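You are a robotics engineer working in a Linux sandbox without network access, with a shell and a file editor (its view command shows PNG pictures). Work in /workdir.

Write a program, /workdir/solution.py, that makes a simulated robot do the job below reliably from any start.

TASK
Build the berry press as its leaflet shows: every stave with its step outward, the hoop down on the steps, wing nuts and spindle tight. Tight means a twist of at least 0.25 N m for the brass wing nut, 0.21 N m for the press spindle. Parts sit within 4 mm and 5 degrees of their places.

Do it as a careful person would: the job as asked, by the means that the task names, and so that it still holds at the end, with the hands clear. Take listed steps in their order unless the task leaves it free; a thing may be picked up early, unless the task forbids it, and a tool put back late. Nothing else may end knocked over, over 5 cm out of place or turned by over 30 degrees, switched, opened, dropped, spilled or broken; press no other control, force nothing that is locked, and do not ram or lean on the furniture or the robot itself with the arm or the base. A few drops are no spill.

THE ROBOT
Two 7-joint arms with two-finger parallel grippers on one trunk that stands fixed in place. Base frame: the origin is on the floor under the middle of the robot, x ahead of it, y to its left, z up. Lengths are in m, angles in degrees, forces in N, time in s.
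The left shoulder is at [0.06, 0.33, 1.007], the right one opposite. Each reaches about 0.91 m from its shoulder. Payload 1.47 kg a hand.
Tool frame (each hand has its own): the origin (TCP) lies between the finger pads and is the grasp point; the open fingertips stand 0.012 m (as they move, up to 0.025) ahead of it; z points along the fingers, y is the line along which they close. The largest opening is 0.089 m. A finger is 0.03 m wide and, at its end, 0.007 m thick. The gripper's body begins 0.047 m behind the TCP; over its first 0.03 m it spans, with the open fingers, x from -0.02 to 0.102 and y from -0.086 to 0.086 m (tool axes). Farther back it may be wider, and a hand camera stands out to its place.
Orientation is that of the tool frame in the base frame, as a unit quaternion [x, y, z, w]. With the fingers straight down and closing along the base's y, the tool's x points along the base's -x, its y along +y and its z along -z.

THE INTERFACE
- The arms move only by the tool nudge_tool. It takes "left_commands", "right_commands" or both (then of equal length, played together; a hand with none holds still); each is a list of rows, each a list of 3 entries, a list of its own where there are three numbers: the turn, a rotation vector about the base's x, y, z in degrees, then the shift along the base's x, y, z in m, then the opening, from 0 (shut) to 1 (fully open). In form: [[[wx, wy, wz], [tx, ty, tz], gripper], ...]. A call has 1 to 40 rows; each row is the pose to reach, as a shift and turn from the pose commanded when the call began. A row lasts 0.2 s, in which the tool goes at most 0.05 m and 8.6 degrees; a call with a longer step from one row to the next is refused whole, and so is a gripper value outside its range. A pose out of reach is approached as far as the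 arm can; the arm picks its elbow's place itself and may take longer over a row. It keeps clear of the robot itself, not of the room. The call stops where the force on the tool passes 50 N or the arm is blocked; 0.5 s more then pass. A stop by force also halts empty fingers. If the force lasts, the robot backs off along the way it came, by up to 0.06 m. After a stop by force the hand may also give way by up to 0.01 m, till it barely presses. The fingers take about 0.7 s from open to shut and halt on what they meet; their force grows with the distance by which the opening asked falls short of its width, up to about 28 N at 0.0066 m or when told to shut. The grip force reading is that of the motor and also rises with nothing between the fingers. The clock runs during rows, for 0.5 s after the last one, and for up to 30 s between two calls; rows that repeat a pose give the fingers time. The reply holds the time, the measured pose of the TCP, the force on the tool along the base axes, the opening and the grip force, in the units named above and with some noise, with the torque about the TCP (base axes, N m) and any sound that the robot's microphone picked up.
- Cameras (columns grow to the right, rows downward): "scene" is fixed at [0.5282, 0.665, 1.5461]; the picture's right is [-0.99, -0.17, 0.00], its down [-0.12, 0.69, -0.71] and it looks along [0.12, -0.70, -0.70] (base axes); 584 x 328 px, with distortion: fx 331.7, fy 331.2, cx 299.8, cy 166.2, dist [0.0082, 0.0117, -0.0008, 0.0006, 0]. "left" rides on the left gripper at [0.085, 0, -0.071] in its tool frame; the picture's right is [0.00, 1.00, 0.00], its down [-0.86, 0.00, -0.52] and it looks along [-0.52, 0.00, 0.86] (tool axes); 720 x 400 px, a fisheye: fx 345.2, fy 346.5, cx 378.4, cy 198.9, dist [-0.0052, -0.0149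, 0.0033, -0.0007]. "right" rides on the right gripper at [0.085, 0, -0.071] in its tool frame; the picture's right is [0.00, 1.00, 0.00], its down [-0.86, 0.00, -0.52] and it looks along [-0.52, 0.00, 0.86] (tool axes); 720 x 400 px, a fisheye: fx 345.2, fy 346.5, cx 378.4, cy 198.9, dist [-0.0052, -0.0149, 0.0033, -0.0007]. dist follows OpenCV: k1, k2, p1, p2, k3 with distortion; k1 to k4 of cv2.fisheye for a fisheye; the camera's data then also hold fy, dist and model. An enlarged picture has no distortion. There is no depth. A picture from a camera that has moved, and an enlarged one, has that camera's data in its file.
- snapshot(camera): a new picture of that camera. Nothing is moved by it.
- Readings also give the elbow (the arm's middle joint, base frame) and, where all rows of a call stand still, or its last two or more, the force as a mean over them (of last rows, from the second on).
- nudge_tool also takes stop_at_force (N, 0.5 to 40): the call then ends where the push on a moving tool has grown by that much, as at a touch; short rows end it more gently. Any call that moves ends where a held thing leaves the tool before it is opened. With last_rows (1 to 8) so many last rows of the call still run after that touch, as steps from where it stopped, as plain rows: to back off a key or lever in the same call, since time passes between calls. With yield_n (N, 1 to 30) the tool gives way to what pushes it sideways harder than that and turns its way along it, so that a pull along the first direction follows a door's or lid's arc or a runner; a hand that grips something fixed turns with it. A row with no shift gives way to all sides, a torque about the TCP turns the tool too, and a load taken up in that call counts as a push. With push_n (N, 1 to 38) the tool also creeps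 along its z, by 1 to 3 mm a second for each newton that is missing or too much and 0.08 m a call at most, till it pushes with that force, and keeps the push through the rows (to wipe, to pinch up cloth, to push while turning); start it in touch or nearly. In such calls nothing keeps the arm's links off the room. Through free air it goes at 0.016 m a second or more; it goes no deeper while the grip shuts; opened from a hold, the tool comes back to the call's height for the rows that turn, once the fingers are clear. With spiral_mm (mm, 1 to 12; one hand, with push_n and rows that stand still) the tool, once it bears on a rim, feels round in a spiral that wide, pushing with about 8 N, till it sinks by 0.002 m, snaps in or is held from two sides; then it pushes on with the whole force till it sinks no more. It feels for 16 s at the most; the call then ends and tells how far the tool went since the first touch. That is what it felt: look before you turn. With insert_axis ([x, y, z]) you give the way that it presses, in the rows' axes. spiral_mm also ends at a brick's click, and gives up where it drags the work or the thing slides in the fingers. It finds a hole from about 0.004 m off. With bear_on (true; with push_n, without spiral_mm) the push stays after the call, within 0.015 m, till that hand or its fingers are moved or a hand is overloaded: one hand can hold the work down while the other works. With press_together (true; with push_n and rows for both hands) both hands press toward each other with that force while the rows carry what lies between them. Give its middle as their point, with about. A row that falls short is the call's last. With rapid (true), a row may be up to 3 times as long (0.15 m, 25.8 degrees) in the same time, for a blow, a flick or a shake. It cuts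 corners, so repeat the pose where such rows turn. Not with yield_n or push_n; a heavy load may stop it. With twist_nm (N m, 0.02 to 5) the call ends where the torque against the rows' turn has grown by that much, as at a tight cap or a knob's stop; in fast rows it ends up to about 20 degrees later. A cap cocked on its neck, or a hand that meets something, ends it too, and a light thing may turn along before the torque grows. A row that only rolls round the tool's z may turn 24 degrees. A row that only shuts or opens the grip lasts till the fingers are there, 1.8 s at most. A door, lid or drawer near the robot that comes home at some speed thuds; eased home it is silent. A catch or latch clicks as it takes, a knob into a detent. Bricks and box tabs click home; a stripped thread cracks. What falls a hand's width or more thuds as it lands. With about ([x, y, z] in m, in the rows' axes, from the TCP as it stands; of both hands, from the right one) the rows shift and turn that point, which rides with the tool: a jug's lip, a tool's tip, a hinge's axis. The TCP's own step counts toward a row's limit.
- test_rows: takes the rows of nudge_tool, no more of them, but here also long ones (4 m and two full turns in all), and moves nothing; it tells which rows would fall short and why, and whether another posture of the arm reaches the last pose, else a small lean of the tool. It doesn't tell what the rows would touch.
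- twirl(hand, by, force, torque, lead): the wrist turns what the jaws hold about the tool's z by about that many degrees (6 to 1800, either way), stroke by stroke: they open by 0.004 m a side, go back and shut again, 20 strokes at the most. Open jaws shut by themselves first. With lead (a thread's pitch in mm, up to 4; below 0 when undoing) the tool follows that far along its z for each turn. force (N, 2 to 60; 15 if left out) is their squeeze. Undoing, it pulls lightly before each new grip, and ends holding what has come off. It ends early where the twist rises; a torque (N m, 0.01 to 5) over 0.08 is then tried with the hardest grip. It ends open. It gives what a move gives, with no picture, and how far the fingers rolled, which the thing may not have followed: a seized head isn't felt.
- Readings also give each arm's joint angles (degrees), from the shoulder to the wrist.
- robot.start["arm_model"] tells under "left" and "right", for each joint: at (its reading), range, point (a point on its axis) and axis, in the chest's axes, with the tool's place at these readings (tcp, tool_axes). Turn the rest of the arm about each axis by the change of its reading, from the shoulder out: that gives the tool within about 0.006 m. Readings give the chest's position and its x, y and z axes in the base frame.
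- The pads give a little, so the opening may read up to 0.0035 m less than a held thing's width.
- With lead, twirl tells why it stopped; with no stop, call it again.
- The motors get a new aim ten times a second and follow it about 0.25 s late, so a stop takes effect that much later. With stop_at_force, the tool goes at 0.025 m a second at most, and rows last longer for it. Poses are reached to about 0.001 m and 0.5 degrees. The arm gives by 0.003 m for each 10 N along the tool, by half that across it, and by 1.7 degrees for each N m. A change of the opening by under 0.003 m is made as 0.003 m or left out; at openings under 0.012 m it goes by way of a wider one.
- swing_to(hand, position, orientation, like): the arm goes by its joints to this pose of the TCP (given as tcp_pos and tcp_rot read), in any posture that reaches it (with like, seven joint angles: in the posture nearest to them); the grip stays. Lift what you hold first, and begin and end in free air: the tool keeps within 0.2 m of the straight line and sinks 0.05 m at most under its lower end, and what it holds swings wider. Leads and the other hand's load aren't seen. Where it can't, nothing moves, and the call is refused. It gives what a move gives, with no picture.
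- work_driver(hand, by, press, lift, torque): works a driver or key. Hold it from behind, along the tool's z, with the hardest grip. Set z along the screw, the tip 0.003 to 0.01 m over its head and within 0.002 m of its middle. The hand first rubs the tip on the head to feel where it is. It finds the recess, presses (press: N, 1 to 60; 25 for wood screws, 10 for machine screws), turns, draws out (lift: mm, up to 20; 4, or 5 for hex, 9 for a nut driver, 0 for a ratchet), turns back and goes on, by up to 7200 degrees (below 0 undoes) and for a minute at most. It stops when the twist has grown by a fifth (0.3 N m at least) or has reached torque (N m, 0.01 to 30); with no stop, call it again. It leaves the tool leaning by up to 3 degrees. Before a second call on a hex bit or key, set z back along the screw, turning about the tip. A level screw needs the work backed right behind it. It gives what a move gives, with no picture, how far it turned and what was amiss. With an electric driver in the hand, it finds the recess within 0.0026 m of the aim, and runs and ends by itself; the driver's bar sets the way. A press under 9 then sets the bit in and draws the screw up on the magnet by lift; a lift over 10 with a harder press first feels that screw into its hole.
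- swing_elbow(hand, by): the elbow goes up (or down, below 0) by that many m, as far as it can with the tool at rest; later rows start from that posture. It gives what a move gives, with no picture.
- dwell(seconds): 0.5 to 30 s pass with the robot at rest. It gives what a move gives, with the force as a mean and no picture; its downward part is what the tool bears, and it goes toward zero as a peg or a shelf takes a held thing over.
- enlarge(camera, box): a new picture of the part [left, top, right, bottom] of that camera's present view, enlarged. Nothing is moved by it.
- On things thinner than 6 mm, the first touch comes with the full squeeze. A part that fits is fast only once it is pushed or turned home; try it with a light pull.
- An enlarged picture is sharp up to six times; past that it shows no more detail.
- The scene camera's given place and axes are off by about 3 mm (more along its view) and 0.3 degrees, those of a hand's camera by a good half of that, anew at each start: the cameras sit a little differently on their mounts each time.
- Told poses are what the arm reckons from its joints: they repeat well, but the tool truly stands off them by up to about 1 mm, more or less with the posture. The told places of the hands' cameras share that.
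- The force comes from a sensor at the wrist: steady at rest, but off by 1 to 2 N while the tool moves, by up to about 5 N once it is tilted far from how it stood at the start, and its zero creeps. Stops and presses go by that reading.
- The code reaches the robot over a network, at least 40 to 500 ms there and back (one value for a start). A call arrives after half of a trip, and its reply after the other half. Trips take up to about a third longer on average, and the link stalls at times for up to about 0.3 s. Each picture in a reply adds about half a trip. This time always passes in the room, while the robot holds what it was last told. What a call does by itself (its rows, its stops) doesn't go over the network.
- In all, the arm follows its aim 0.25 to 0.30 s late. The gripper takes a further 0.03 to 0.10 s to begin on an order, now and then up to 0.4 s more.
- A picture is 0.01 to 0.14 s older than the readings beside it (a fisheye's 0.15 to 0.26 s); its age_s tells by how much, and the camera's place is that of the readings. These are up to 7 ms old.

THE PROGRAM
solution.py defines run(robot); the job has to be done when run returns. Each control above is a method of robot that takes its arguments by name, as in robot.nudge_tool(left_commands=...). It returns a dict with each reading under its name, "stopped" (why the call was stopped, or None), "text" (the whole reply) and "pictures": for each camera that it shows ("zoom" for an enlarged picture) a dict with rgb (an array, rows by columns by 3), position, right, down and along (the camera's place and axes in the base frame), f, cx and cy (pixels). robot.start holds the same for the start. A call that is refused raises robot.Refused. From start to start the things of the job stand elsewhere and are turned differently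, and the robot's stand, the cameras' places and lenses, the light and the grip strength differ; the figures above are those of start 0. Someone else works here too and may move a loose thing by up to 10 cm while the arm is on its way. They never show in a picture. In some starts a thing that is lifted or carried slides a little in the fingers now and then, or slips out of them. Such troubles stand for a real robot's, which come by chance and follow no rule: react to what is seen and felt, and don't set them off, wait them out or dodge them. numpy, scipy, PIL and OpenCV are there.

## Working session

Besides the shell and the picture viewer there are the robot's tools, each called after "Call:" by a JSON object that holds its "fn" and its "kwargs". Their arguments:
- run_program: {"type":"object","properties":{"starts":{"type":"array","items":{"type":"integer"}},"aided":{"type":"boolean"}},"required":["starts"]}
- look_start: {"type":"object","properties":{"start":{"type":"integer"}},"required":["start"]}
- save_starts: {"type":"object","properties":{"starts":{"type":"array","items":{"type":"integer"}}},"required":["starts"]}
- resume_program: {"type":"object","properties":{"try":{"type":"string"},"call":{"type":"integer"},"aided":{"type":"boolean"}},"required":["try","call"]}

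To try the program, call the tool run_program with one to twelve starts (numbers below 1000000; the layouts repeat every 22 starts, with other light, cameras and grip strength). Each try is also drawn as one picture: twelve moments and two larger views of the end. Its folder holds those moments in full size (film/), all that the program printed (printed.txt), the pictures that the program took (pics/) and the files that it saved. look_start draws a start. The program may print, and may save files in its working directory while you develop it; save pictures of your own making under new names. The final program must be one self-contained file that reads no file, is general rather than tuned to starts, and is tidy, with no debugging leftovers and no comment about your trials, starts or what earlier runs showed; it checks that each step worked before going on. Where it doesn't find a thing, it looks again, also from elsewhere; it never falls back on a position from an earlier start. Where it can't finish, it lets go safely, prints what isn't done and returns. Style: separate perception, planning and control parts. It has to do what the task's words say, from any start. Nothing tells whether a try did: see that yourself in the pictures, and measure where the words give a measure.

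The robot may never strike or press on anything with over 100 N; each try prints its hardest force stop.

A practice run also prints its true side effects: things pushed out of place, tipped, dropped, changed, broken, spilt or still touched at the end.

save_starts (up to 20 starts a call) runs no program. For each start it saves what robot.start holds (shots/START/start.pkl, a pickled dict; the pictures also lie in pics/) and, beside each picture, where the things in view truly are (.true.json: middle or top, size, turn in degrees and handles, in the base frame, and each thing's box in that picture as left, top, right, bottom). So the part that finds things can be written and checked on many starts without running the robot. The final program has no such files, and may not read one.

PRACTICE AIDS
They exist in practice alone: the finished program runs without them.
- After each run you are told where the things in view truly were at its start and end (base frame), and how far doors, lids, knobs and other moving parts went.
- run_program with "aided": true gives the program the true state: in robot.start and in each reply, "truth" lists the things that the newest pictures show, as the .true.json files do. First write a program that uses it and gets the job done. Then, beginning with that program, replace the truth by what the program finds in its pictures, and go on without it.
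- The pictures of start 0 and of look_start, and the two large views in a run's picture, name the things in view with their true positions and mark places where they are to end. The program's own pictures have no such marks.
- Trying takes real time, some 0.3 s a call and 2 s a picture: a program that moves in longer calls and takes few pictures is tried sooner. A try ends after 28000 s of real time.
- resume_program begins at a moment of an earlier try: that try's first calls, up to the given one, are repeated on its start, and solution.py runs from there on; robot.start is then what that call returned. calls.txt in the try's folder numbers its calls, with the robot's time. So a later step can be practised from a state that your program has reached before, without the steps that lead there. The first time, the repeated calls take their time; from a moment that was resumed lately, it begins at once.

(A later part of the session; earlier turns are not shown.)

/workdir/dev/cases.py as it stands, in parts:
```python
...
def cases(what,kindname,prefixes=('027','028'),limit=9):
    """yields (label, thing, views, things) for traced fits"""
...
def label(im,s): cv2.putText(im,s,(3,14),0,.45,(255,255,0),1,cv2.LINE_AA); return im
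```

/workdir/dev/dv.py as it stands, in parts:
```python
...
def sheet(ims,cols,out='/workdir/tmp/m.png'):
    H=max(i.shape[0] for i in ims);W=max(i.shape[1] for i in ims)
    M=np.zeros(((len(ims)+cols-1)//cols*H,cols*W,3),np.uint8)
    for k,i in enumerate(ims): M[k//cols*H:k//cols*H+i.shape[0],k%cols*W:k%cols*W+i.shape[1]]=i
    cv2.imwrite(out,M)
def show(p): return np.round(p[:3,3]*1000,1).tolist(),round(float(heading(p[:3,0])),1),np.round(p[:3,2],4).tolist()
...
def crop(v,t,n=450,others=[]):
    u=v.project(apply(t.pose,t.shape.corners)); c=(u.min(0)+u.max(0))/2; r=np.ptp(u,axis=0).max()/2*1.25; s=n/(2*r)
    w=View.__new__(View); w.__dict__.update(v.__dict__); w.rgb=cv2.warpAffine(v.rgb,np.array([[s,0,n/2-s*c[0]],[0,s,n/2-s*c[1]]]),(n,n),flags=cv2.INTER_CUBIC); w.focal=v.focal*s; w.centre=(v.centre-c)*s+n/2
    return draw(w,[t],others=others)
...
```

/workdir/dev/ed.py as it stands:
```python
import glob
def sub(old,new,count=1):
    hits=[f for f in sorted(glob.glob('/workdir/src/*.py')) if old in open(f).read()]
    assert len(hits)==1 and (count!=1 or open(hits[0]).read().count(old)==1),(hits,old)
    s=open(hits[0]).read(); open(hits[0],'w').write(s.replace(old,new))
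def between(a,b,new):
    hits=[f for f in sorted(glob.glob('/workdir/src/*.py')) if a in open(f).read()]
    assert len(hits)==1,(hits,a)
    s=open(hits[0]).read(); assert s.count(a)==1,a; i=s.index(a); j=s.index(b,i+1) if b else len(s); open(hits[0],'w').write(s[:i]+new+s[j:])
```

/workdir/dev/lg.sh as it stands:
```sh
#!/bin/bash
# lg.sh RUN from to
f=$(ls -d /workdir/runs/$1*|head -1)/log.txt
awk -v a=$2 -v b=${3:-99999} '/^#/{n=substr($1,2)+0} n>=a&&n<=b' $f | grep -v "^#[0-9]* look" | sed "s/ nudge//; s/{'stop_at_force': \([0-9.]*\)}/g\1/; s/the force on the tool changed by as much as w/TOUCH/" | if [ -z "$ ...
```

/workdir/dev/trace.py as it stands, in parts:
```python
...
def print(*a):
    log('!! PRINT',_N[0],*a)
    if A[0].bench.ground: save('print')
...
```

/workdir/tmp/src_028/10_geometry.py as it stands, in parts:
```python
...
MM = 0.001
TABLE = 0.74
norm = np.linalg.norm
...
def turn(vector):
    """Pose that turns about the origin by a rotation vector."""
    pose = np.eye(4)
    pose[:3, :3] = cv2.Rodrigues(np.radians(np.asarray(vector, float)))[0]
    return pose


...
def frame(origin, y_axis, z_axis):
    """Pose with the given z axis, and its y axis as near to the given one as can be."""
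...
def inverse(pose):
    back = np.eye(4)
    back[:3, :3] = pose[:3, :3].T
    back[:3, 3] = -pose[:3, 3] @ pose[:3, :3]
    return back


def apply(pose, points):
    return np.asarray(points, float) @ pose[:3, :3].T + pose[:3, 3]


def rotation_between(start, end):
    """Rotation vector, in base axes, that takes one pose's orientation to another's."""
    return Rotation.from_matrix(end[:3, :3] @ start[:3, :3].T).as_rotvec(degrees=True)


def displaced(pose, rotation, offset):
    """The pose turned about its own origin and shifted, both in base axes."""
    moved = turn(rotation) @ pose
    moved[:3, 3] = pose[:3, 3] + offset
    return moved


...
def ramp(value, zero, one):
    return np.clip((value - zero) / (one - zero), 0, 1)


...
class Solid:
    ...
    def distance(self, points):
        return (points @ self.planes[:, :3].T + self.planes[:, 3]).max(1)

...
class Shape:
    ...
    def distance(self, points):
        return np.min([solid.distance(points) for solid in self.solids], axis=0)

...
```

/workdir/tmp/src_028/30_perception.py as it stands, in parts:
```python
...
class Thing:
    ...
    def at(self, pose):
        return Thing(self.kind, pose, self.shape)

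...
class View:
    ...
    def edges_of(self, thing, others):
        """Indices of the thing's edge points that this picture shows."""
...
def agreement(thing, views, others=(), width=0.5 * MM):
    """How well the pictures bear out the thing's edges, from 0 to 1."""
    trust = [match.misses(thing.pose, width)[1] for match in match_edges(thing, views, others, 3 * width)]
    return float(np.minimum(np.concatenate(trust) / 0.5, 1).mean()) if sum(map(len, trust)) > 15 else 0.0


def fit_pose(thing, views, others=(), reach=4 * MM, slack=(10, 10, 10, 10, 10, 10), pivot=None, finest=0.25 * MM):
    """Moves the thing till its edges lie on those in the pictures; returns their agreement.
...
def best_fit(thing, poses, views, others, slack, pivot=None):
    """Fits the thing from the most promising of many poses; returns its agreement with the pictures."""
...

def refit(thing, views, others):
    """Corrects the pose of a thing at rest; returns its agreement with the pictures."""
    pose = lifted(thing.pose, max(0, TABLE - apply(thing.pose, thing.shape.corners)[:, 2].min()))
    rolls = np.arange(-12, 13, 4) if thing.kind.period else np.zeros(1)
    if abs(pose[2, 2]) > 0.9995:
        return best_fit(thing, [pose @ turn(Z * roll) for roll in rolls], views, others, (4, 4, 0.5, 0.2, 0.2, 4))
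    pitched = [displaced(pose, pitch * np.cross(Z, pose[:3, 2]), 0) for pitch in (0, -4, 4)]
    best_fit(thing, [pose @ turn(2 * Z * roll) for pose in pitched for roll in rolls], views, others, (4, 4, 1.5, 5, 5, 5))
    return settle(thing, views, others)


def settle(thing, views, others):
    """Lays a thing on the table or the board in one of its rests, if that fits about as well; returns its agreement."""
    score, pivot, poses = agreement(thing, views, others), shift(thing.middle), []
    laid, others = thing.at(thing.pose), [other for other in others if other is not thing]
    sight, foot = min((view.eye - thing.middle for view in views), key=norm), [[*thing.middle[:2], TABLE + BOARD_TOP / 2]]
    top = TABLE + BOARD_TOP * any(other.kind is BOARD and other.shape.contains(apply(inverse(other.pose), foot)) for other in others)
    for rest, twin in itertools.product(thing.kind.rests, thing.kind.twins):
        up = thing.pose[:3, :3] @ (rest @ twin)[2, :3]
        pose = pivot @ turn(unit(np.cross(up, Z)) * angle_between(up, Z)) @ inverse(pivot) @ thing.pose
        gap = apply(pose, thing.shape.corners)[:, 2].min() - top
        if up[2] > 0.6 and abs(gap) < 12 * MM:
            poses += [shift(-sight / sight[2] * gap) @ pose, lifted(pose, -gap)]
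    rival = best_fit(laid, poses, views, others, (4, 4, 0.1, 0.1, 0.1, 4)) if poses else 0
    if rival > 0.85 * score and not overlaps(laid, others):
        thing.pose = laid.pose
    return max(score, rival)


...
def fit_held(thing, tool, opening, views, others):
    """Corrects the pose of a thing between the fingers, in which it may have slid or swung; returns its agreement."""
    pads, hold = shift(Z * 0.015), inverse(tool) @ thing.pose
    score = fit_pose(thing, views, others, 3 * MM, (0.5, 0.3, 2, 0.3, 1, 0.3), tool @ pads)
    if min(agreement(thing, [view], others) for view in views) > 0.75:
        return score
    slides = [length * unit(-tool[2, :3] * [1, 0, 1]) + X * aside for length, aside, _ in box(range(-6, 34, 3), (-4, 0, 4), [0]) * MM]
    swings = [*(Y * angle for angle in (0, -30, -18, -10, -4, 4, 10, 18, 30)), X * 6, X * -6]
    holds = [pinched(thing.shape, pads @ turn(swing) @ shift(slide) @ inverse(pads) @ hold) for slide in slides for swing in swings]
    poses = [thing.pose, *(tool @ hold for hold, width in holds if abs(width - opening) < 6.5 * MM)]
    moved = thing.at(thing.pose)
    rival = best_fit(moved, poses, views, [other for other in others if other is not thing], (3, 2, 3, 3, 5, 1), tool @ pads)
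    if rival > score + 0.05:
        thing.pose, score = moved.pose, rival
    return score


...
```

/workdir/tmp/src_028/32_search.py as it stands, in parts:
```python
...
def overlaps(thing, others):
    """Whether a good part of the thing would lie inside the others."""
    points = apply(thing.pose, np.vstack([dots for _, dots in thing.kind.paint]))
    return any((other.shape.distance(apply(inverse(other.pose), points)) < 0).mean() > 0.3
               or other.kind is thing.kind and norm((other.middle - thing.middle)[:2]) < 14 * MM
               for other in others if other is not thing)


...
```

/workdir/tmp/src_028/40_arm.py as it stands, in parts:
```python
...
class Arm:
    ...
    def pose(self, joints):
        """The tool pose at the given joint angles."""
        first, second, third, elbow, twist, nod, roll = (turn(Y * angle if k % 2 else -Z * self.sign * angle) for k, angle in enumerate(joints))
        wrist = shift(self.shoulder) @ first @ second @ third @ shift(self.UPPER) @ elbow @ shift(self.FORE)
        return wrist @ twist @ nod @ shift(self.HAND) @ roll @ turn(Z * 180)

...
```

```bash
cd /workdir && cat dev/dv.py; dev/lg.sh 028_start118 456 490 | cut -c1-210
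```

```text
import json,glob,cv2,numpy as np,inspect,sys,time
for f in sorted(glob.glob('/workdir/src/[1-4]*.py')): exec(compile(open(f).read(),f,'exec'))
def pic(f):
    f=f.replace('.png',''); j=json.load(open(f+'.json')); j={k:(np.array(v) if isinstance(v,list) else v) for k,v in j.items()}
    j['rgb']=cv2.imread(f+'.png')[:,:,::-1].copy(); return j
def mnt(c): return shift(c[:3])@turn(np.degrees(c[3:6]))
def draw(view,things,s=1,others=None,crop=False):
    im=cv2.resize(view.rgb[:,:,::-1].copy(),None,fx=s,fy=s,interpolation=cv2.INTER_CUBIC)
    for t in things:
        i=view.edges_of(t,things if others is None else others)
        for u in view.project(apply(t.pose,t.shape.points[i])):
            cv2.circle(im,tuple(np.round(((u+.5)*s-.5)*16).astype(int)),14,(0,255,0),-1,cv2.LINE_AA,4)
    return im
def sheet(ims,cols,out='/workdir/tmp/m.png'):
    H=max(i.shape[0] for i in ims);W=max(i.shape[1] for i in ims)
    M=np.zeros(((len(ims)+cols-1)//cols*H,cols*W,3),np.uint8)
    for k,i in enumerate(ims): M[k//cols*H:k//cols*H+i.shape[0],k%cols*W:k%cols*W+i.shape[1]]=i
    cv2.imwrite(out,M)
def show(p): return np.round(p[:3,3]*1000,1).tolist(),round(float(heading(p[:3,0])),1),np.round(p[:3,2],4).tolist()
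def fit_dims(make,names,items,widths=(1.0,.6,.35,.25),mount=None,posefree=(1,1,1,1,1,1),extra=False,fixed={}):
    """items: list of (pose, views, others). Fits shape dims (+poses, +camera mount)."""
    from scipy.spatial import cKDTree
    cover=Shape._cover; Shape._cover=lambda s,x:None
    par={n:inspect.signature(make).parameters[n].default for n in names}; par.update(fixed)
    poses=[i[0] for i in items]; ex=np.zeros(3)
    for w in widths:
      for it in range(2):
        sh=make(**par); alt=[make(**{**par,n:par[n]+.05}) for n in names]
        J=[];r=[];W=[]
        for k,(p0,views,others) in enumerate(items):
            th=Thing(None,poses[k],sh)
            for m in match_edges(th,views,others,2.5*w*MM):
                miss,tr=m.misses(th.pose,w*MM); P,G=m.gradient(th.pose)
                cols=[]
                for a in alt:
                    d,i=cKDTree(a.points).query(m.points); dp=a.points[i]-m.points
                    dp-=(dp*a.tangents[i]).sum(1)[:,None]*a.tangents[i]; dp[norm(dp,axis=1)>.15*MM]=0
                    cols.append(((dp@th.pose[:3,:3].T)*G).sum(1)/(.05*MM))
                Jp=np.zeros((len(P),6*len(items))); Jp[:,6*k:6*k+6]=np.hstack([G,np.cross(P-th.pose[:3,3],G)*10])*posefree
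                Rc=m.view.pose[:3,:3]
                Jc=-np.hstack([G@Rc,np.cross(P-m.view.eye,G)@Rc*3])*(mount is not None)
                Je=np.c_[m.across/m.scale*1000,((m.view.project(P)-m.view.centre)*m.across).sum(1)/m.scale*3]*extra
                J.append(np.hstack([np.array(cols).T.reshape(len(P),-1),Jp,Jc,Je]));r.append(miss);W.append(tr)
        J=np.vstack(J);r=np.concatenate(r);W=np.concatenate(W)
        d=np.linalg.solve(J.T*W@J+np.eye(J.shape[1])*.02,J.T*W@r)
        for n,x in zip(names,d): par[n]+=x/MM
        d=d[len(names):]
        for k in range(len(items)): poses[k]=displaced(poses[k],np.degrees(d[6*k+3:6*k+6]*10),d[6*k:6*k+3])
        if mount is not None:
            mount=mount@shift(d[-9:-6])@turn(np.degrees(d[-6:-3]*3)); ex+=d[-3:]*[1000,1000,3]
            for v in {id(v):v for i in items for v in i[1]}.values(): v.pose=v.told@mount; v.centre=v.centre+d[-3:-1]*1000; v.focal*=1+3*d[-1]
    print(make.__name__,{k:round(float(v),2) for k,v in par.items()},'trust %.2f rms %.3f'%(W.mean(),np.sqrt((W*r*r).sum()/W.sum())/MM),ex if extra else '')
    for p in poses[:3]: print('  ',show(p))
    Shape._cover=cover
    return sh,poses,mount
def fk(a,q):
    q=np.array(q,float); q[::2]*=-a.sign
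    R3=(turn(Z*q[0])@turn(Y*q[1])@turn(Z*q[2]))[:3,:3];R4=R3@turn(Y*q[3])[:3,:3];R6=R4@(turn(Z*q[4])@turn(Y*q[5]))[:3,:3]
    T=shift(a.shoulder+R3@a.UPPER+R4@a.FORE+R6@a.HAND);T[:3,:3]=R6@turn(Z*(q[6]+180))[:3,:3];return T
CAMERA = frame([0.085, 0, -0.071], [-0.856, 0, -0.517], [-0.517, 0, 0.856])
def told_cam(h):
    t=CAMERA.copy(); t[:3,3]=[.0844,.0004,-.071] if h=='left' else [.0841,-.0013,-.0711]; return t
def finger_mount(files,h):
    vs=[View(pic(f),np.eye(4)) for f in files]; told=told_cam(h)
    for v in vs: v.pose=told
    t=Thing(None,np.eye(4),fingertips_shape()); a=fit_pose(t,vs,reach=6*MM,slack=(5,5,5,.05,.05,.05),finest=.15*MM)
    return inverse(told)@inverse(t.pose)@told,a
def hview(f,h,m,w=89):
    v=View(pic(f),m); v.fingers=[Thing(None,v.told@inverse(told_cam(h)),gripper_shape(w))]; return v
def survey_views(run):
    fs=sorted(glob.glob(f'/workdir/runs/{run}/pics/*zoom.png'))
    groups={'left':fs[0:4:2],'right':fs[1:4:2]} if run<'010' else {'left':fs[:3],'right':fs[3:6]}
    vs=[]
    for h,g in groups.items():
        m,a=finger_mount(g,h); vs+=[hview(f,h,m) for f in g]
    return vs
SURVEYS=[r.split('/')[-1] for r in sorted(glob.glob('/workdir/runs/009*')+glob.glob('/workdir/runs/01[012]*')) if len(glob.glob(r+'/pics/*zoom.png'))>=4]
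def crop(v,t,n=450,others=[]):
    u=v.project(apply(t.pose,t.shape.corners)); c=(u.min(0)+u.max(0))/2; r=np.ptp(u,axis=0).max()/2*1.25; s=n/(2*r)
    w=View.__new__(View); w.__dict__.update(v.__dict__); w.rgb=cv2.warpAffine(v.rgb,np.array([[s,0,n/2-s*c[0]],[0,s,n/2-s*c[1]]]),(n,n),flags=cv2.INTER_CUBIC); w.focal=v.focal*s; w.centre=(v.centre-c)*s+n/2
    return draw(w,[t],others=others)
KINDS={k.name:k for k in (PAN,STAVE,RACK,HOOP,PLATE,TUBE,BOARD,BEAM,NUT,SPINDLE)}
def world(run):
    import pickle
    th,inl,h=pickle.load(open(f'/workdir/tmp/w_{run}.pkl','rb')); g=Ground.__new__(Ground); g.inland,g.heights=inl,h
    return [Thing(KINDS[n],p) for n,p in th],g
ARMS=[Arm('left',[0,0,1.007]),Arm('right',[0,0,1.007])]
def state(run,n):
    import pickle
    th,inl,h,hs=pickle.load(open(glob.glob(f'/workdir/runs/{run}*/s{n:03d}.pkl')[0],'rb')); g=Ground.__new__(Ground); g.inland,g.heights=inl.astype(float),h
    return [Thing(KINDS[x[0]],x[1]) for x in th],g,hs
def tp(p): return np.round(p[:3,3]*1000).tolist(),round(float(heading(p[:3,0]))),round(float(angle_between(p[:3,2],-Z)))
def runviews(run,a,b,mounts=None,w=89):
    """views of calls a..b of a traced run"""
    import re,pickle
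    d=glob.glob(f'/workdir/runs/{run}*')[0]; fs=sorted(glob.glob(d+'/kept/*zoom.png')); L=[]; W={'l':89,'r':89}
    for l in open(d+'/log.txt'):
        m=re.match(r'#(\d+) look (.)',l)
        if m: L.append((int(m[1]),{'l':'left','r':'right'}[m[2]],W[m[2]]))
        m=re.match(r'#\d+ t\d+ \S+ (.) .* w(\S+) j7',l)
        if m: W[m[1]]=int(np.clip(round(float(m[2])),1,89))
    if mounts is None:
        ss=sorted(glob.glob(d+'/s*.pkl'))
        if ss: mounts=dict(zip(('left','right'),[h[0] for h in pickle.load(open(ss[0],'rb'))[3]]))
        else: mounts={h:finger_mount([f for f,l in zip(fs[:8],L) if l[1]==h],h)[0] for h in('left','right')}
    return [hview(f,h,mounts[h],w) for f,(n,h,w) in zip(fs,L) if a<=n<=b]
def W_(L):
    import pickle
    th,inl,h=pickle.load(open(f'/workdir/tmp/W_{L:02d}.pkl','rb')); g=Ground.__new__(Ground); g.inland,g.heights=inl,h
    return [Thing(KINDS[n],p) for n,p in th],g
def topmap(things,g,s=.45,label='',lo=(.44,-.62),hi=(1.0,.46),pts=()):
    R=Relief(g,things); H=R.levels[1]; a=R.PATCH.cells(np.array([*lo,0])); b=R.PATCH.cells(np.array([*hi,0]))
    im=cv2.applyColorMap(np.clip(np.sqrt(np.maximum(H-TABLE,0)/.2)*255,0,255).astype(np.uint8),cv2.COLORMAP_TURBO)
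    off=cv2.resize((g.inland==0).astype(np.uint8),R.PATCH.size[::-1],interpolation=cv2.INTER_NEAREST)>0; im[off&(H<TABLE+.004)]=0
    for arm in ARMS: c=R.PATCH.low; cv2.circle(im,(int((arm.shoulder[1]-c[1])*1000),int((arm.shoulder[0]-c[0])*1000)),660,(200,200,200),1)
    for P in pts: im[R.PATCH.cells(P)]=255
    im=im[a[0]:b[0],a[1]:b[1]][::-1,::-1]; im=cv2.resize(im,None,fx=s,fy=s,interpolation=cv2.INTER_AREA if s<1 else cv2.INTER_NEAREST); cv2.putText(im,label,(4,16),0,.6,(255,255,255),2); return im
RUNS={int(d.split('start')[1])%22:d.split('/')[-1] for d in sorted(glob.glob('/workdir/runs/019*')+glob.glob('/workdir/runs/02[01]*'))}
#456 t996 r 5  (665.8 -43.8 970.0 y124.9 t0.4) F 0.1 0.1 1.0 w55.1 j7 -92  
    register pan (612.5 54.9 739.9 y-61.5 t0.0) moved -0.0 0.1 0.4 rot 0.0 0.0 0.1 score 0.96  TRUTH d 0.1 0.3 0.4 dyaw 0.5 tilt 0
    align pan moved 1.6 -0.1 0.2 rot 0.02 -0.01 0.11 score 0.83
    seated wing nut (665.5 -43.6 891.5 y-29.6 t0.2) moved -0.2 -0.2 -7.2 rot -0.2 -0.1 131.4 score 0.81 0.87 0.73 
== SAVE 458 tighten wing nut 2 real 1527 cpu 98
#459 t1002 r 18  (802.0 -353.5 832.3 y94.4 t23.7) F 0.3 0.0 1.3 w60.1 j7 -101  
    refit spindle (806.1 -367.4 752.1 y-179.3 t85.5) moved -0.4 0.9 -5.3 rot -9.2 0.9 -0.7 score 0.73  
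!! PRINT 460 Setback: the spindle needs another grasp.
#461 t1006 r 8  (802.0 -347.3 829.7 y91.7 t12.5) F 0.5 0.3 1.2 w60.1 j7 -90  
    refit spindle (806.1 -368.0 752.1 y-178.9 t85.5) moved -0.2 -0.6 -0.0 rot 0.0 -0.0 0.4 score 0.75  
#463 t1007 r 2  (802.0 -347.2 829.8 y91.7 t12.5) F 0.3 0.1 1.1 w28.1 j7 -90  
#464 t1010 r 14 g7 (801.5 -347.1 769.7 y91.7 t12.5) F 0.4 0.2 0.6 w28.1 j7 -90  
#465 t1012 r 2  (801.5 -347.1 769.7 y91.7 t12.4) F 0.5 0.2 0.9 w13.3 j7 -90  
#466 t1014 r 6  (801.6 -346.9 810.1 y91.7 t12.5) F 0.0 0.0 -1.1 w13.3 j7 -90  
#467 t1020 r 27  (593.1 54.4 985.5 y174.4 t82.1) F 0.2 -0.3 -1.1 w13.3 j7 -40  
    register pan (612.5 54.6 739.9 y-61.5 t0.0) moved -0.0 -0.3 0.0 rot 0.0 0.0 -0.0 score 0.95  TRUTH d 0.1 0.1 0.4 dyaw 0.5 tilt 0
    align pan moved 1.6 0.0 -0.1 rot 0.06 -0.02 0.08 score 0.83
    held spindle (613.7 55.1 1006.5 y-101.9 t0.7) moved 0.6 0.3 1.6 rot -1.1 0.2 -0.4 score 0.62 0.67 0.59 
#470 t1023 r 2  (592.5 53.2 985.0 y168.7 t82.6) F 0.2 -0.4 -1.3 w13.3 j7 -38  
#471 t1025 r 17 g5 (593.1 54.0 959.1 y167.5 t83.0) F 1.1 0.0 0.5 w13.3 j7 -35  TOUCH
#472 t1034 r 3 {'push_n': 8, 'spiral_mm': 4} (590.5 48.2 953.9 y166.0 t82.5) F -0.1 0.0 -1.4 w13.3 j7 -34  it sank and bears again, or is held from two 
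   TEXT the right tool went since the first touch: [-0.0018, -0.0057, -0.0058]
#473 t1035 r 2  (590.6 48.3 953.9 y166.6 t82.5) F 0.0 -0.4 -1.5 w12.7 j7 -34  
#474 t1037 r 9 g5 (590.4 48.3 950.4 y166.0 t82.5) F 0.1 0.0 -1.0 w12.7 j7 -34  TOUCH
#475 t1042 r 3 {'push_n': 8, 'spiral_mm': 4} (585.9 47.9 915.3 y164.3 t82.8) F -0.6 -0.2 1.5 w13.3 j7 -30  it sank and bears again, or is held from two 
   TEXT the right tool went since the first touch: [-0.0027, -0.001, -0.0085]
#476 t1044 r 2  (585.9 47.9 915.3 y164.2 t82.8) F 0.0 -0.3 1.0 w27.6 j7 -30  
#477 t1047 r 13 g10 (526.6 46.2 923.4 y164.3 t82.8) F 0.2 0.1 1.1 w27.6 j7 -29  
    register pan (612.5 54.8 739.9 y-61.5 t0.0) moved 0.0 0.2 -0.0 rot 0.0 0.0 -0.0 score 0.98  TRUTH d 0.1 0.3 0.4 dyaw 0.5 tilt 0
    align pan moved 1.7 -0.1 -0.2 rot 0.07 -0.02 0.09 score 0.81
    seated spindle (612.2 54.7 939.1 y7.8 t0.1) moved 6.0 5.9 2.6 rot -0.8 -1.0 109.2 score 0.38 0.34 0.42 
!! PRINT 479 Setback: spindle is not seen in its place.
#480 t1056 r 29  (505.5 -323.5 1059.8 y31.7 t44.0) F -0.2 0.0 1.2 w27.6 j7 -16  
#481 t1058 r 9  (500.1 -419.7 1060.5 y-13.2 t38.2) F 0.0 -0.1 1.4 w27.6 j7 1  
#482 t1062 l 16  (495.5 -5.7 1050.8 y0.3 t41.8) F 0.6 0.1 -1.8 w88.9 j7 66  
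#484 t1065 l 10  (602.7 124.8 1053.0 y0.6 t34.6) F 0.7 0.2 -1.6 w88.9 j7 39  
    register pan (613.1 55.0 740.4 y-61.4 t0.0) moved 0.6 0.2 0.5 rot 0.0 0.0 0.1 score 0.78  TRUTH d 0.7 0.4 0.9 dyaw 0.6 tilt 0
    seated spindle (613.1 54.7 909.7 y58.6 t0.1) moved 0.0 -0.3 12.3 rot 0.1 -0.0 119.9 score 0.43 0.48 0.38 
    TRACK spindle * (646.7 34.7 882.2 y-104.5 t4.3) moved 36.6 -20.2 -56.9 like 0.59 
#486 t1096 l 13  (499.8 420.3 1060.1 y13.3 t38.0) F 1.1 0.0 -0.9 w88.9 j7 -35  
#487 t1101 r 19  (644.8 38.0 982.4 y76.5 t16.2) F 0.3 0.5 1.0 w60.3 j7 -57  
    refit spindle (647.3 34.3 882.1 y-111.3 t3.6) moved 0.3 -0.3 -0.1 rot 0.6 0.7 -6.8 score 0.47  
!! PRINT 488 Setback: the spindle is not where it was.
#489 t1106 r 19  (500.2 -419.8 1059.6 y-13.0 t38.2) F 0.3 0.1 0.6 w60.3 j7 -22  
#490 t1110 l 17  (528.6 -26.0 1051.0 y0.3 t39.4) F 0.5 0.0 -1.8 w88.9 j7 44  
```

```bash
cd /workdir && cat > tmp/e1.py <<'EOF'
exec(open('dev/ed.py').read())
sub('''def refit(thing, views, others):''','''def sunk(thing, others):
    """How deep a thing would reach into the table or into the other things."""
    corners = apply(thing.pose, thing.shape.corners)
    near = [other for other in others if norm(other.middle - thing.middle) < other.shape.radius + thing.shape.radius]
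    return max([TABLE - corners[:, 2].min(), *(-other.shape.distance(apply(inverse(other.pose), corners)).min() for other in near)])


def shake(thing, views, others, gain):
    """Frees a fit that is stuck near the true pose, if fitting anew from all around it gains enough; returns the agreement."""
    def shown(trial):
        return sum(len(view.edges_of(trial, others)) for view in views)

    def merit(trial):
        return agreement(trial, views, others) * min(1, shown(trial) / least) * ramp(sunk(trial, others), 14 * MM, 2 * MM)

    others, chance = [other for other in others if other is not thing], np.random.default_rng(0)
    best, least = thing, 0.8 * shown(thing) + 1
    for spread in (1, 0.5, 0, 1, 0.5):
        nudged = [displaced(best.pose, chance.normal(0, 6 * spread, 3), chance.normal(0, 3 * MM * spread, 3)) for _ in range(60)]
        rival = thing.at(best.pose)
        best_fit(rival, nudged if spread else [best.pose @ turn(Z * roll) for roll in range(-90, 90, 10)], views, others, (3, 3, 3, 5, 5, 5))
        best = max(best, rival, key=merit)
    if merit(best) > merit(thing) + gain:
        thing.pose = best.pose
    return agreement(thing, views, others)


def refit(thing, views, others):''')
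sub('''(4, 4, 1.5, 5, 5, 5))
    return settle''','''(4, 4, 1.5, 5, 5, 5))
    shake(thing, views, others, 0.05)
    return settle''')
sub('''if rival > 0.85 * score and not overlaps(laid, others):''','''if rival > 0.85 * score and sunk(laid, others) < 2 * MM:''')
EOF
python tmp/e1.py
cat > tmp/t6.py <<'EOF'
exec(open('dev/cases.py').read())
for kind,lim in (('spindle',2),('wing nut',2),('hoop',1),('plate',1),('tube',2),('beam',1),('stave',12)):
  for name,t,vs,th,s0 in cases('held',kind,limit=lim):
    if s0>.76: continue
    o=[x for x in th if x is not t]; s=fit_pose(t,vs,o,2*MM,slack=(.5,.5,.5,1,1,1)); p=t.pose; T=time.time()
    s2=shake(t,vs,th,0)
    print(kind,name,'log %.2f start %.2f shaken %.2f'%(s0,s,s2),'moved %.1f'%(norm(apply(t.pose-p,[t.shape.middle,Z*t.shape.corners[:,2].min()]),axis=1).max()*1000),'rot',rotation_between(p,t.pose).round(1),'%.1fs'%(time.time()-T),flush=True)
EOF
OMP_NUM_THREADS=1 python tmp/t6.py
```

```text
spindle 027/89#506 log 0.61 start 0.76 shaken 0.84 moved 0.5 rot [ 0.4 -0.4  4.8] 1.7s
spindle 027/90#495 log 0.66 start 0.51 shaken 0.92 moved 2.2 rot [ 0.6  0.  -6.7] 1.7s
spindle 028/118#469 log 0.62 start 0.63 shaken 0.92 moved 12.7 rot [ 1.5  7.4 -0.3] 1.5s
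spindle 028/120#478 log 0.72 start 0.60 shaken 0.79 moved 2.8 rot [-0.5 -1.6  1.9] 1.8s
wing nut 027/91#444 log 0.73 start 0.64 shaken 0.93 moved 0.2 rot [0.6 0.8 8.9] 1.1s
hoop 027/91#276 log 0.56 start 0.32 shaken 0.61 moved 5.3 rot [ -6.7  24.  -67.2] 2.2s
hoop 027/99#267 log 0.76 start 0.54 shaken 0.77 moved 2.0 rot [  4.1   3.8 -79.5] 2.3s
plate 027/108#286 log 0.75 start 0.78 shaken 0.79 moved 0.2 rot [  0.3  -0.1 -24.1] 3.0s
plate 027/125#277 log 0.71 start 0.74 shaken 0.77 moved 1.3 rot [-0.2 -0.1  8.5] 3.1s
plate 027/91#298 log 0.74 start 0.80 shaken 0.82 moved 1.1 rot [-0.2  0.1  2.6] 3.0s
plate 028/112#274 log 0.71 start 0.71 shaken 0.83 moved 1.6 rot [  1.4  -0.3 -16.4] 3.0s
plate 028/116#278 log 0.76 start 0.65 shaken 0.70 moved 2.0 rot [  0.6  -1.  -10.2] 3.1s
tube 027/154#290 log 0.76 start 0.74 shaken 0.82 moved 2.2 rot [1.1 0.8 4.6] 1.2s
tube 028/119#316 log 0.74 start 0.62 shaken 0.84 moved 2.0 rot [ -0.    0.8 -35.5] 1.7s
beam 028/116#324 log 0.72 start 0.82 shaken 0.84 moved 0.5 rot [ 0.1 -0.1  0.1] 2.5s
stave 027/91#79 log 0.75 start 0.79 shaken 0.81 moved 0.1 rot [-0.  -0.   0.3] 1.5s
stave 028/115#110 log 0.72 start 0.70 shaken 0.70 moved 0.3 rot [-0.1 -0.1  0.9] 1.5s
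```

```bash
cd /workdir && grep -n "def frame" -A8 src/10_geometry.py; grep -n "def displaced" -A6 src/10_geometry.py; cat > tmp/e2.py <<'EOF'
exec(open('dev/ed.py').read())
sub('''    if merit(best) > merit(thing) + gain:
        thing.pose = best.pose
''','''    if merit(best) > merit(thing) + gain:
        thing.pose = best.pose if thing.kind.period else frame(best.pose[:3, 3], thing.pose[:3, 1], best.pose[:3, 2])
''')
sub('''        thing.pose, score = moved.pose, rival
    return score
''','''        thing.pose, score = moved.pose, rival
    return shake(thing, views, others, 0.12) if score < 0.75 and len(views) > 1 else score
''')
sub('''(0, -30, -18, -10, -4, 4, 10, 18, 30))''','''(0, -70, -50, -30, -18, -10, -4, 4, 10, 18, 30, 50, 70))''')
EOF
python tmp/e2.py
cat > tmp/t7.py <<'EOF'
exec(open('dev/cases.py').read())
ims=[]
for kind in ('spindle','wing nut','stave','tube','beam','plate'):
  for name,t,vs,th,s0 in cases('refit',kind,limit=30):
    if abs(t.pose[2,2])>.9995: continue
    o=[x for x in th if x is not t]; p0=t.pose; T=time.time(); s1=refit(t,vs,th); T=time.time()-T
    print(kind,name,'log %.2f now %.2f'%(s0,s1),'moved %.1f'%(norm(apply(t.pose-p0,t.shape.corners),axis=1).max()*1000),show(t.pose)[0],'sunk %.1f'%(sunk(t,o)*1000),'rot',rotation_between(p0,t.pose).round(0),'%.1fs'%T,flush=True)
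    ims.append(label(crop(vs[0],t,220,th),name+' %.2f'%s1))
sheet(ims,7)
EOF
OMP_NUM_THREADS=1 python tmp/t7.py
```

```text
44:def frame(origin, y_axis, z_axis):
45-    """Pose with the given z axis, and its y axis as near to the given one as can be."""
46-    z_axis = unit(np.asarray(z_axis, float))
47-    x_axis = unit(np.cross(y_axis, z_axis))
48-    pose = shift(origin)
49-    pose[:3, :3] = np.column_stack([x_axis, np.cross(z_axis, x_axis), z_axis])
50-    return pose
51-
52-
69:def displaced(pose, rotation, offset):
70-    """The pose turned about its own origin and shifted, both in base axes."""
71-    moved = turn(rotation) @ pose
72-    moved[:3, 3] = pose[:3, 3] + offset
73-    return moved
74-
75-
spindle 027/104#466 log 0.73 now 0.73 moved 1.0 [673.1, -489.3, 752.0] sunk -0.0 rot [0. 0. 0.] 1.3s
spindle 027/108#482 log 0.75 now 0.75 moved 1.9 [622.4, -265.9, 762.1] sunk 0.0 rot [-0. -0.  1.] 1.2s
spindle 027/125#481 log 0.96 now 0.96 moved 2.2 [519.3, -367.8, 752.0] sunk 0.0 rot [-0.  0.  1.] 1.3s
spindle 027/132#501 log 0.75 now 0.74 moved 11.7 [646.8, -404.8, 760.8] sunk 1.8 rot [-2. 11.  2.] 1.1s
spindle 027/154#477 log 0.88 now 0.88 moved 3.6 [645.9, -407.9, 763.7] sunk 0.3 rot [ 1.  1. -1.] 1.4s
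spindle 027/89#469 log 0.45 now 0.83 moved 9.6 [834.0, -416.0, 754.6] sunk 1.2 rot [ 4. 15.  0.] 1.3s
spindle 027/89#476 log 0.71 now 0.79 moved 14.7 [831.3, -416.2, 758.2] sunk -3.1 rot [11. -2. -5.] 1.1s
spindle 027/89#495 log 0.87 now 0.88 moved 18.6 [832.7, -410.5, 755.7] sunk -0.2 rot [ -6. -28.  -4.] 1.4s
spindle 027/89#498 log 0.84 now 0.84 moved 1.4 [832.6, -410.5, 755.6] sunk 0.2 rot [ 1. -1. -0.] 1.3s
spindle 027/90#482 log 0.49 now 0.79 moved 24.4 [562.5, -334.8, 762.9] sunk 0.1 rot [13. 42. -4.] 1.3s
spindle 027/90#488 log 0.87 now 0.83 moved 5.9 [562.1, -335.9, 762.0] sunk -0.4 rot [ 2.  8. -4.] 1.2s
spindle 027/91#501 log 0.89 now 0.89 moved 3.4 [691.9, -143.5, 752.0] sunk 0.0 rot [ 0.  0. -2.] 1.5s
spindle 027/99#472 log 0.67 now 0.70 moved 4.0 [873.2, -315.6, 752.0] sunk -0.0 rot [ 0. -0.  1.] 1.0s
spindle 028/111#472 log 0.75 now 0.75 moved 12.7 [832.2, -420.2, 755.0] sunk 1.8 rot [-0. 21.  3.] 1.0s
spindle 028/111#474 log 0.69 now 0.80 moved 20.9 [832.7, -419.6, 756.4] sunk 1.7 rot [12.  6. -2.] 1.0s
spindle 028/111#486 log 0.70 now 0.37 moved 13.7 [829.8, -420.3, 749.6] sunk 6.7 rot [ -6. -11.   5.] 0.8s
spindle 028/112#472 log 0.44 now 0.76 moved 25.7 [562.7, -336.3, 762.4] sunk 1.3 rot [13. 47. -4.] 1.1s
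spindle 028/112#478 log 0.87 now 0.88 moved 23.4 [562.7, -336.3, 762.8] sunk 0.6 rot [ 8. 43. -7.] 1.1s
spindle 028/114#456 log 0.90 now 0.90 moved 3.6 [571.1, -379.6, 752.0] sunk -0.0 rot [ 0. -0.  2.] 1.1s
spindle 028/116#464 log 0.75 now 0.75 moved 3.4 [738.8, -342.9, 753.6] sunk 0.6 rot [-1. -0.  2.] 1.1s
spindle 028/116#467 log 0.82 now 0.91 moved 13.7 [740.5, -342.7, 753.9] sunk -0.6 rot [ 5. -7. -1.] 1.2s
spindle 028/117#480 log 0.83 now 0.83 moved 10.4 [570.1, -309.1, 761.0] sunk -2.8 rot [ -2. -18.  -3.] 1.1s
spindle 028/118#460 log 0.73 now 0.79 moved 3.5 [805.8, -368.4, 753.4] sunk 0.7 rot [0. 1. 2.] 1.1s
spindle 028/118#462 log 0.75 now 0.77 moved 11.4 [805.8, -368.7, 752.3] sunk 0.7 rot [ 7. -4.  2.] 1.1s
spindle 028/118#496 log 0.43 now 0.65 moved 33.8 [640.1, 27.9, 887.2] sunk 5.6 rot [-12.  11.   8.] 1.4s
spindle 028/118#511 log 0.71 now 0.77 moved 8.8 [642.3, 34.6, 889.0] sunk 2.1 rot [-0. -1. -0.] 1.4s
spindle 028/119#469 log 0.68 now 0.81 moved 4.4 [901.5, -310.3, 752.1] sunk 0.0 rot [-0. -0.  0.] 1.0s
spindle 028/119#471 log 0.79 now 0.79 moved 4.4 [900.1, -309.7, 752.1] sunk -0.0 rot [ 5. -6. -1.] 1.0s
spindle 028/119#498 log 0.87 now 0.87 moved 4.9 [596.8, -434.3, 752.0] sunk 0.0 rot [-0. -0.  3.] 1.4s
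spindle 028/120#470 log 0.79 now 0.84 moved 5.8 [665.0, -427.8, 752.0] sunk 0.0 rot [-8.  2.  1.] 1.3s
wing nut 027/125#402 log 0.98 now 0.98 moved 3.5 [822.8, -395.0, 749.0] sunk -0.1 rot [1. 3. 0.] 0.9s
wing nut 027/132#411 log 0.97 now 0.97 moved 0.7 [584.6, -409.3, 749.9] sunk 0.0 rot [ 0. -0.  0.] 1.0s
wing nut 027/132#424 log 0.96 now 0.09 moved 10.4 [583.7, -408.3, 749.8] sunk 6.1 rot [ 4. 24. -0.] 0.9s
wing nut 027/132#436 log 0.97 now 0.27 moved 17.5 [583.4, -398.9, 749.9] sunk 0.0 rot [ 0. -0. 16.] 0.8s
wing nut 027/154#400 log 0.94 now 0.94 moved 2.4 [584.5, -410.1, 749.9] sunk 0.0 rot [0. 0. 1.] 1.0s
wing nut 027/154#413 log 0.97 now 0.20 moved 10.5 [584.2, -410.5, 749.8] sunk 8.2 rot [11. 22. -0.] 1.0s
stave 028/115#273 log 0.88 now 0.88 moved 0.8 [744.6, 270.8, 747.0] sunk -0.0 rot [-0.  0. -0.] 0.6s
```

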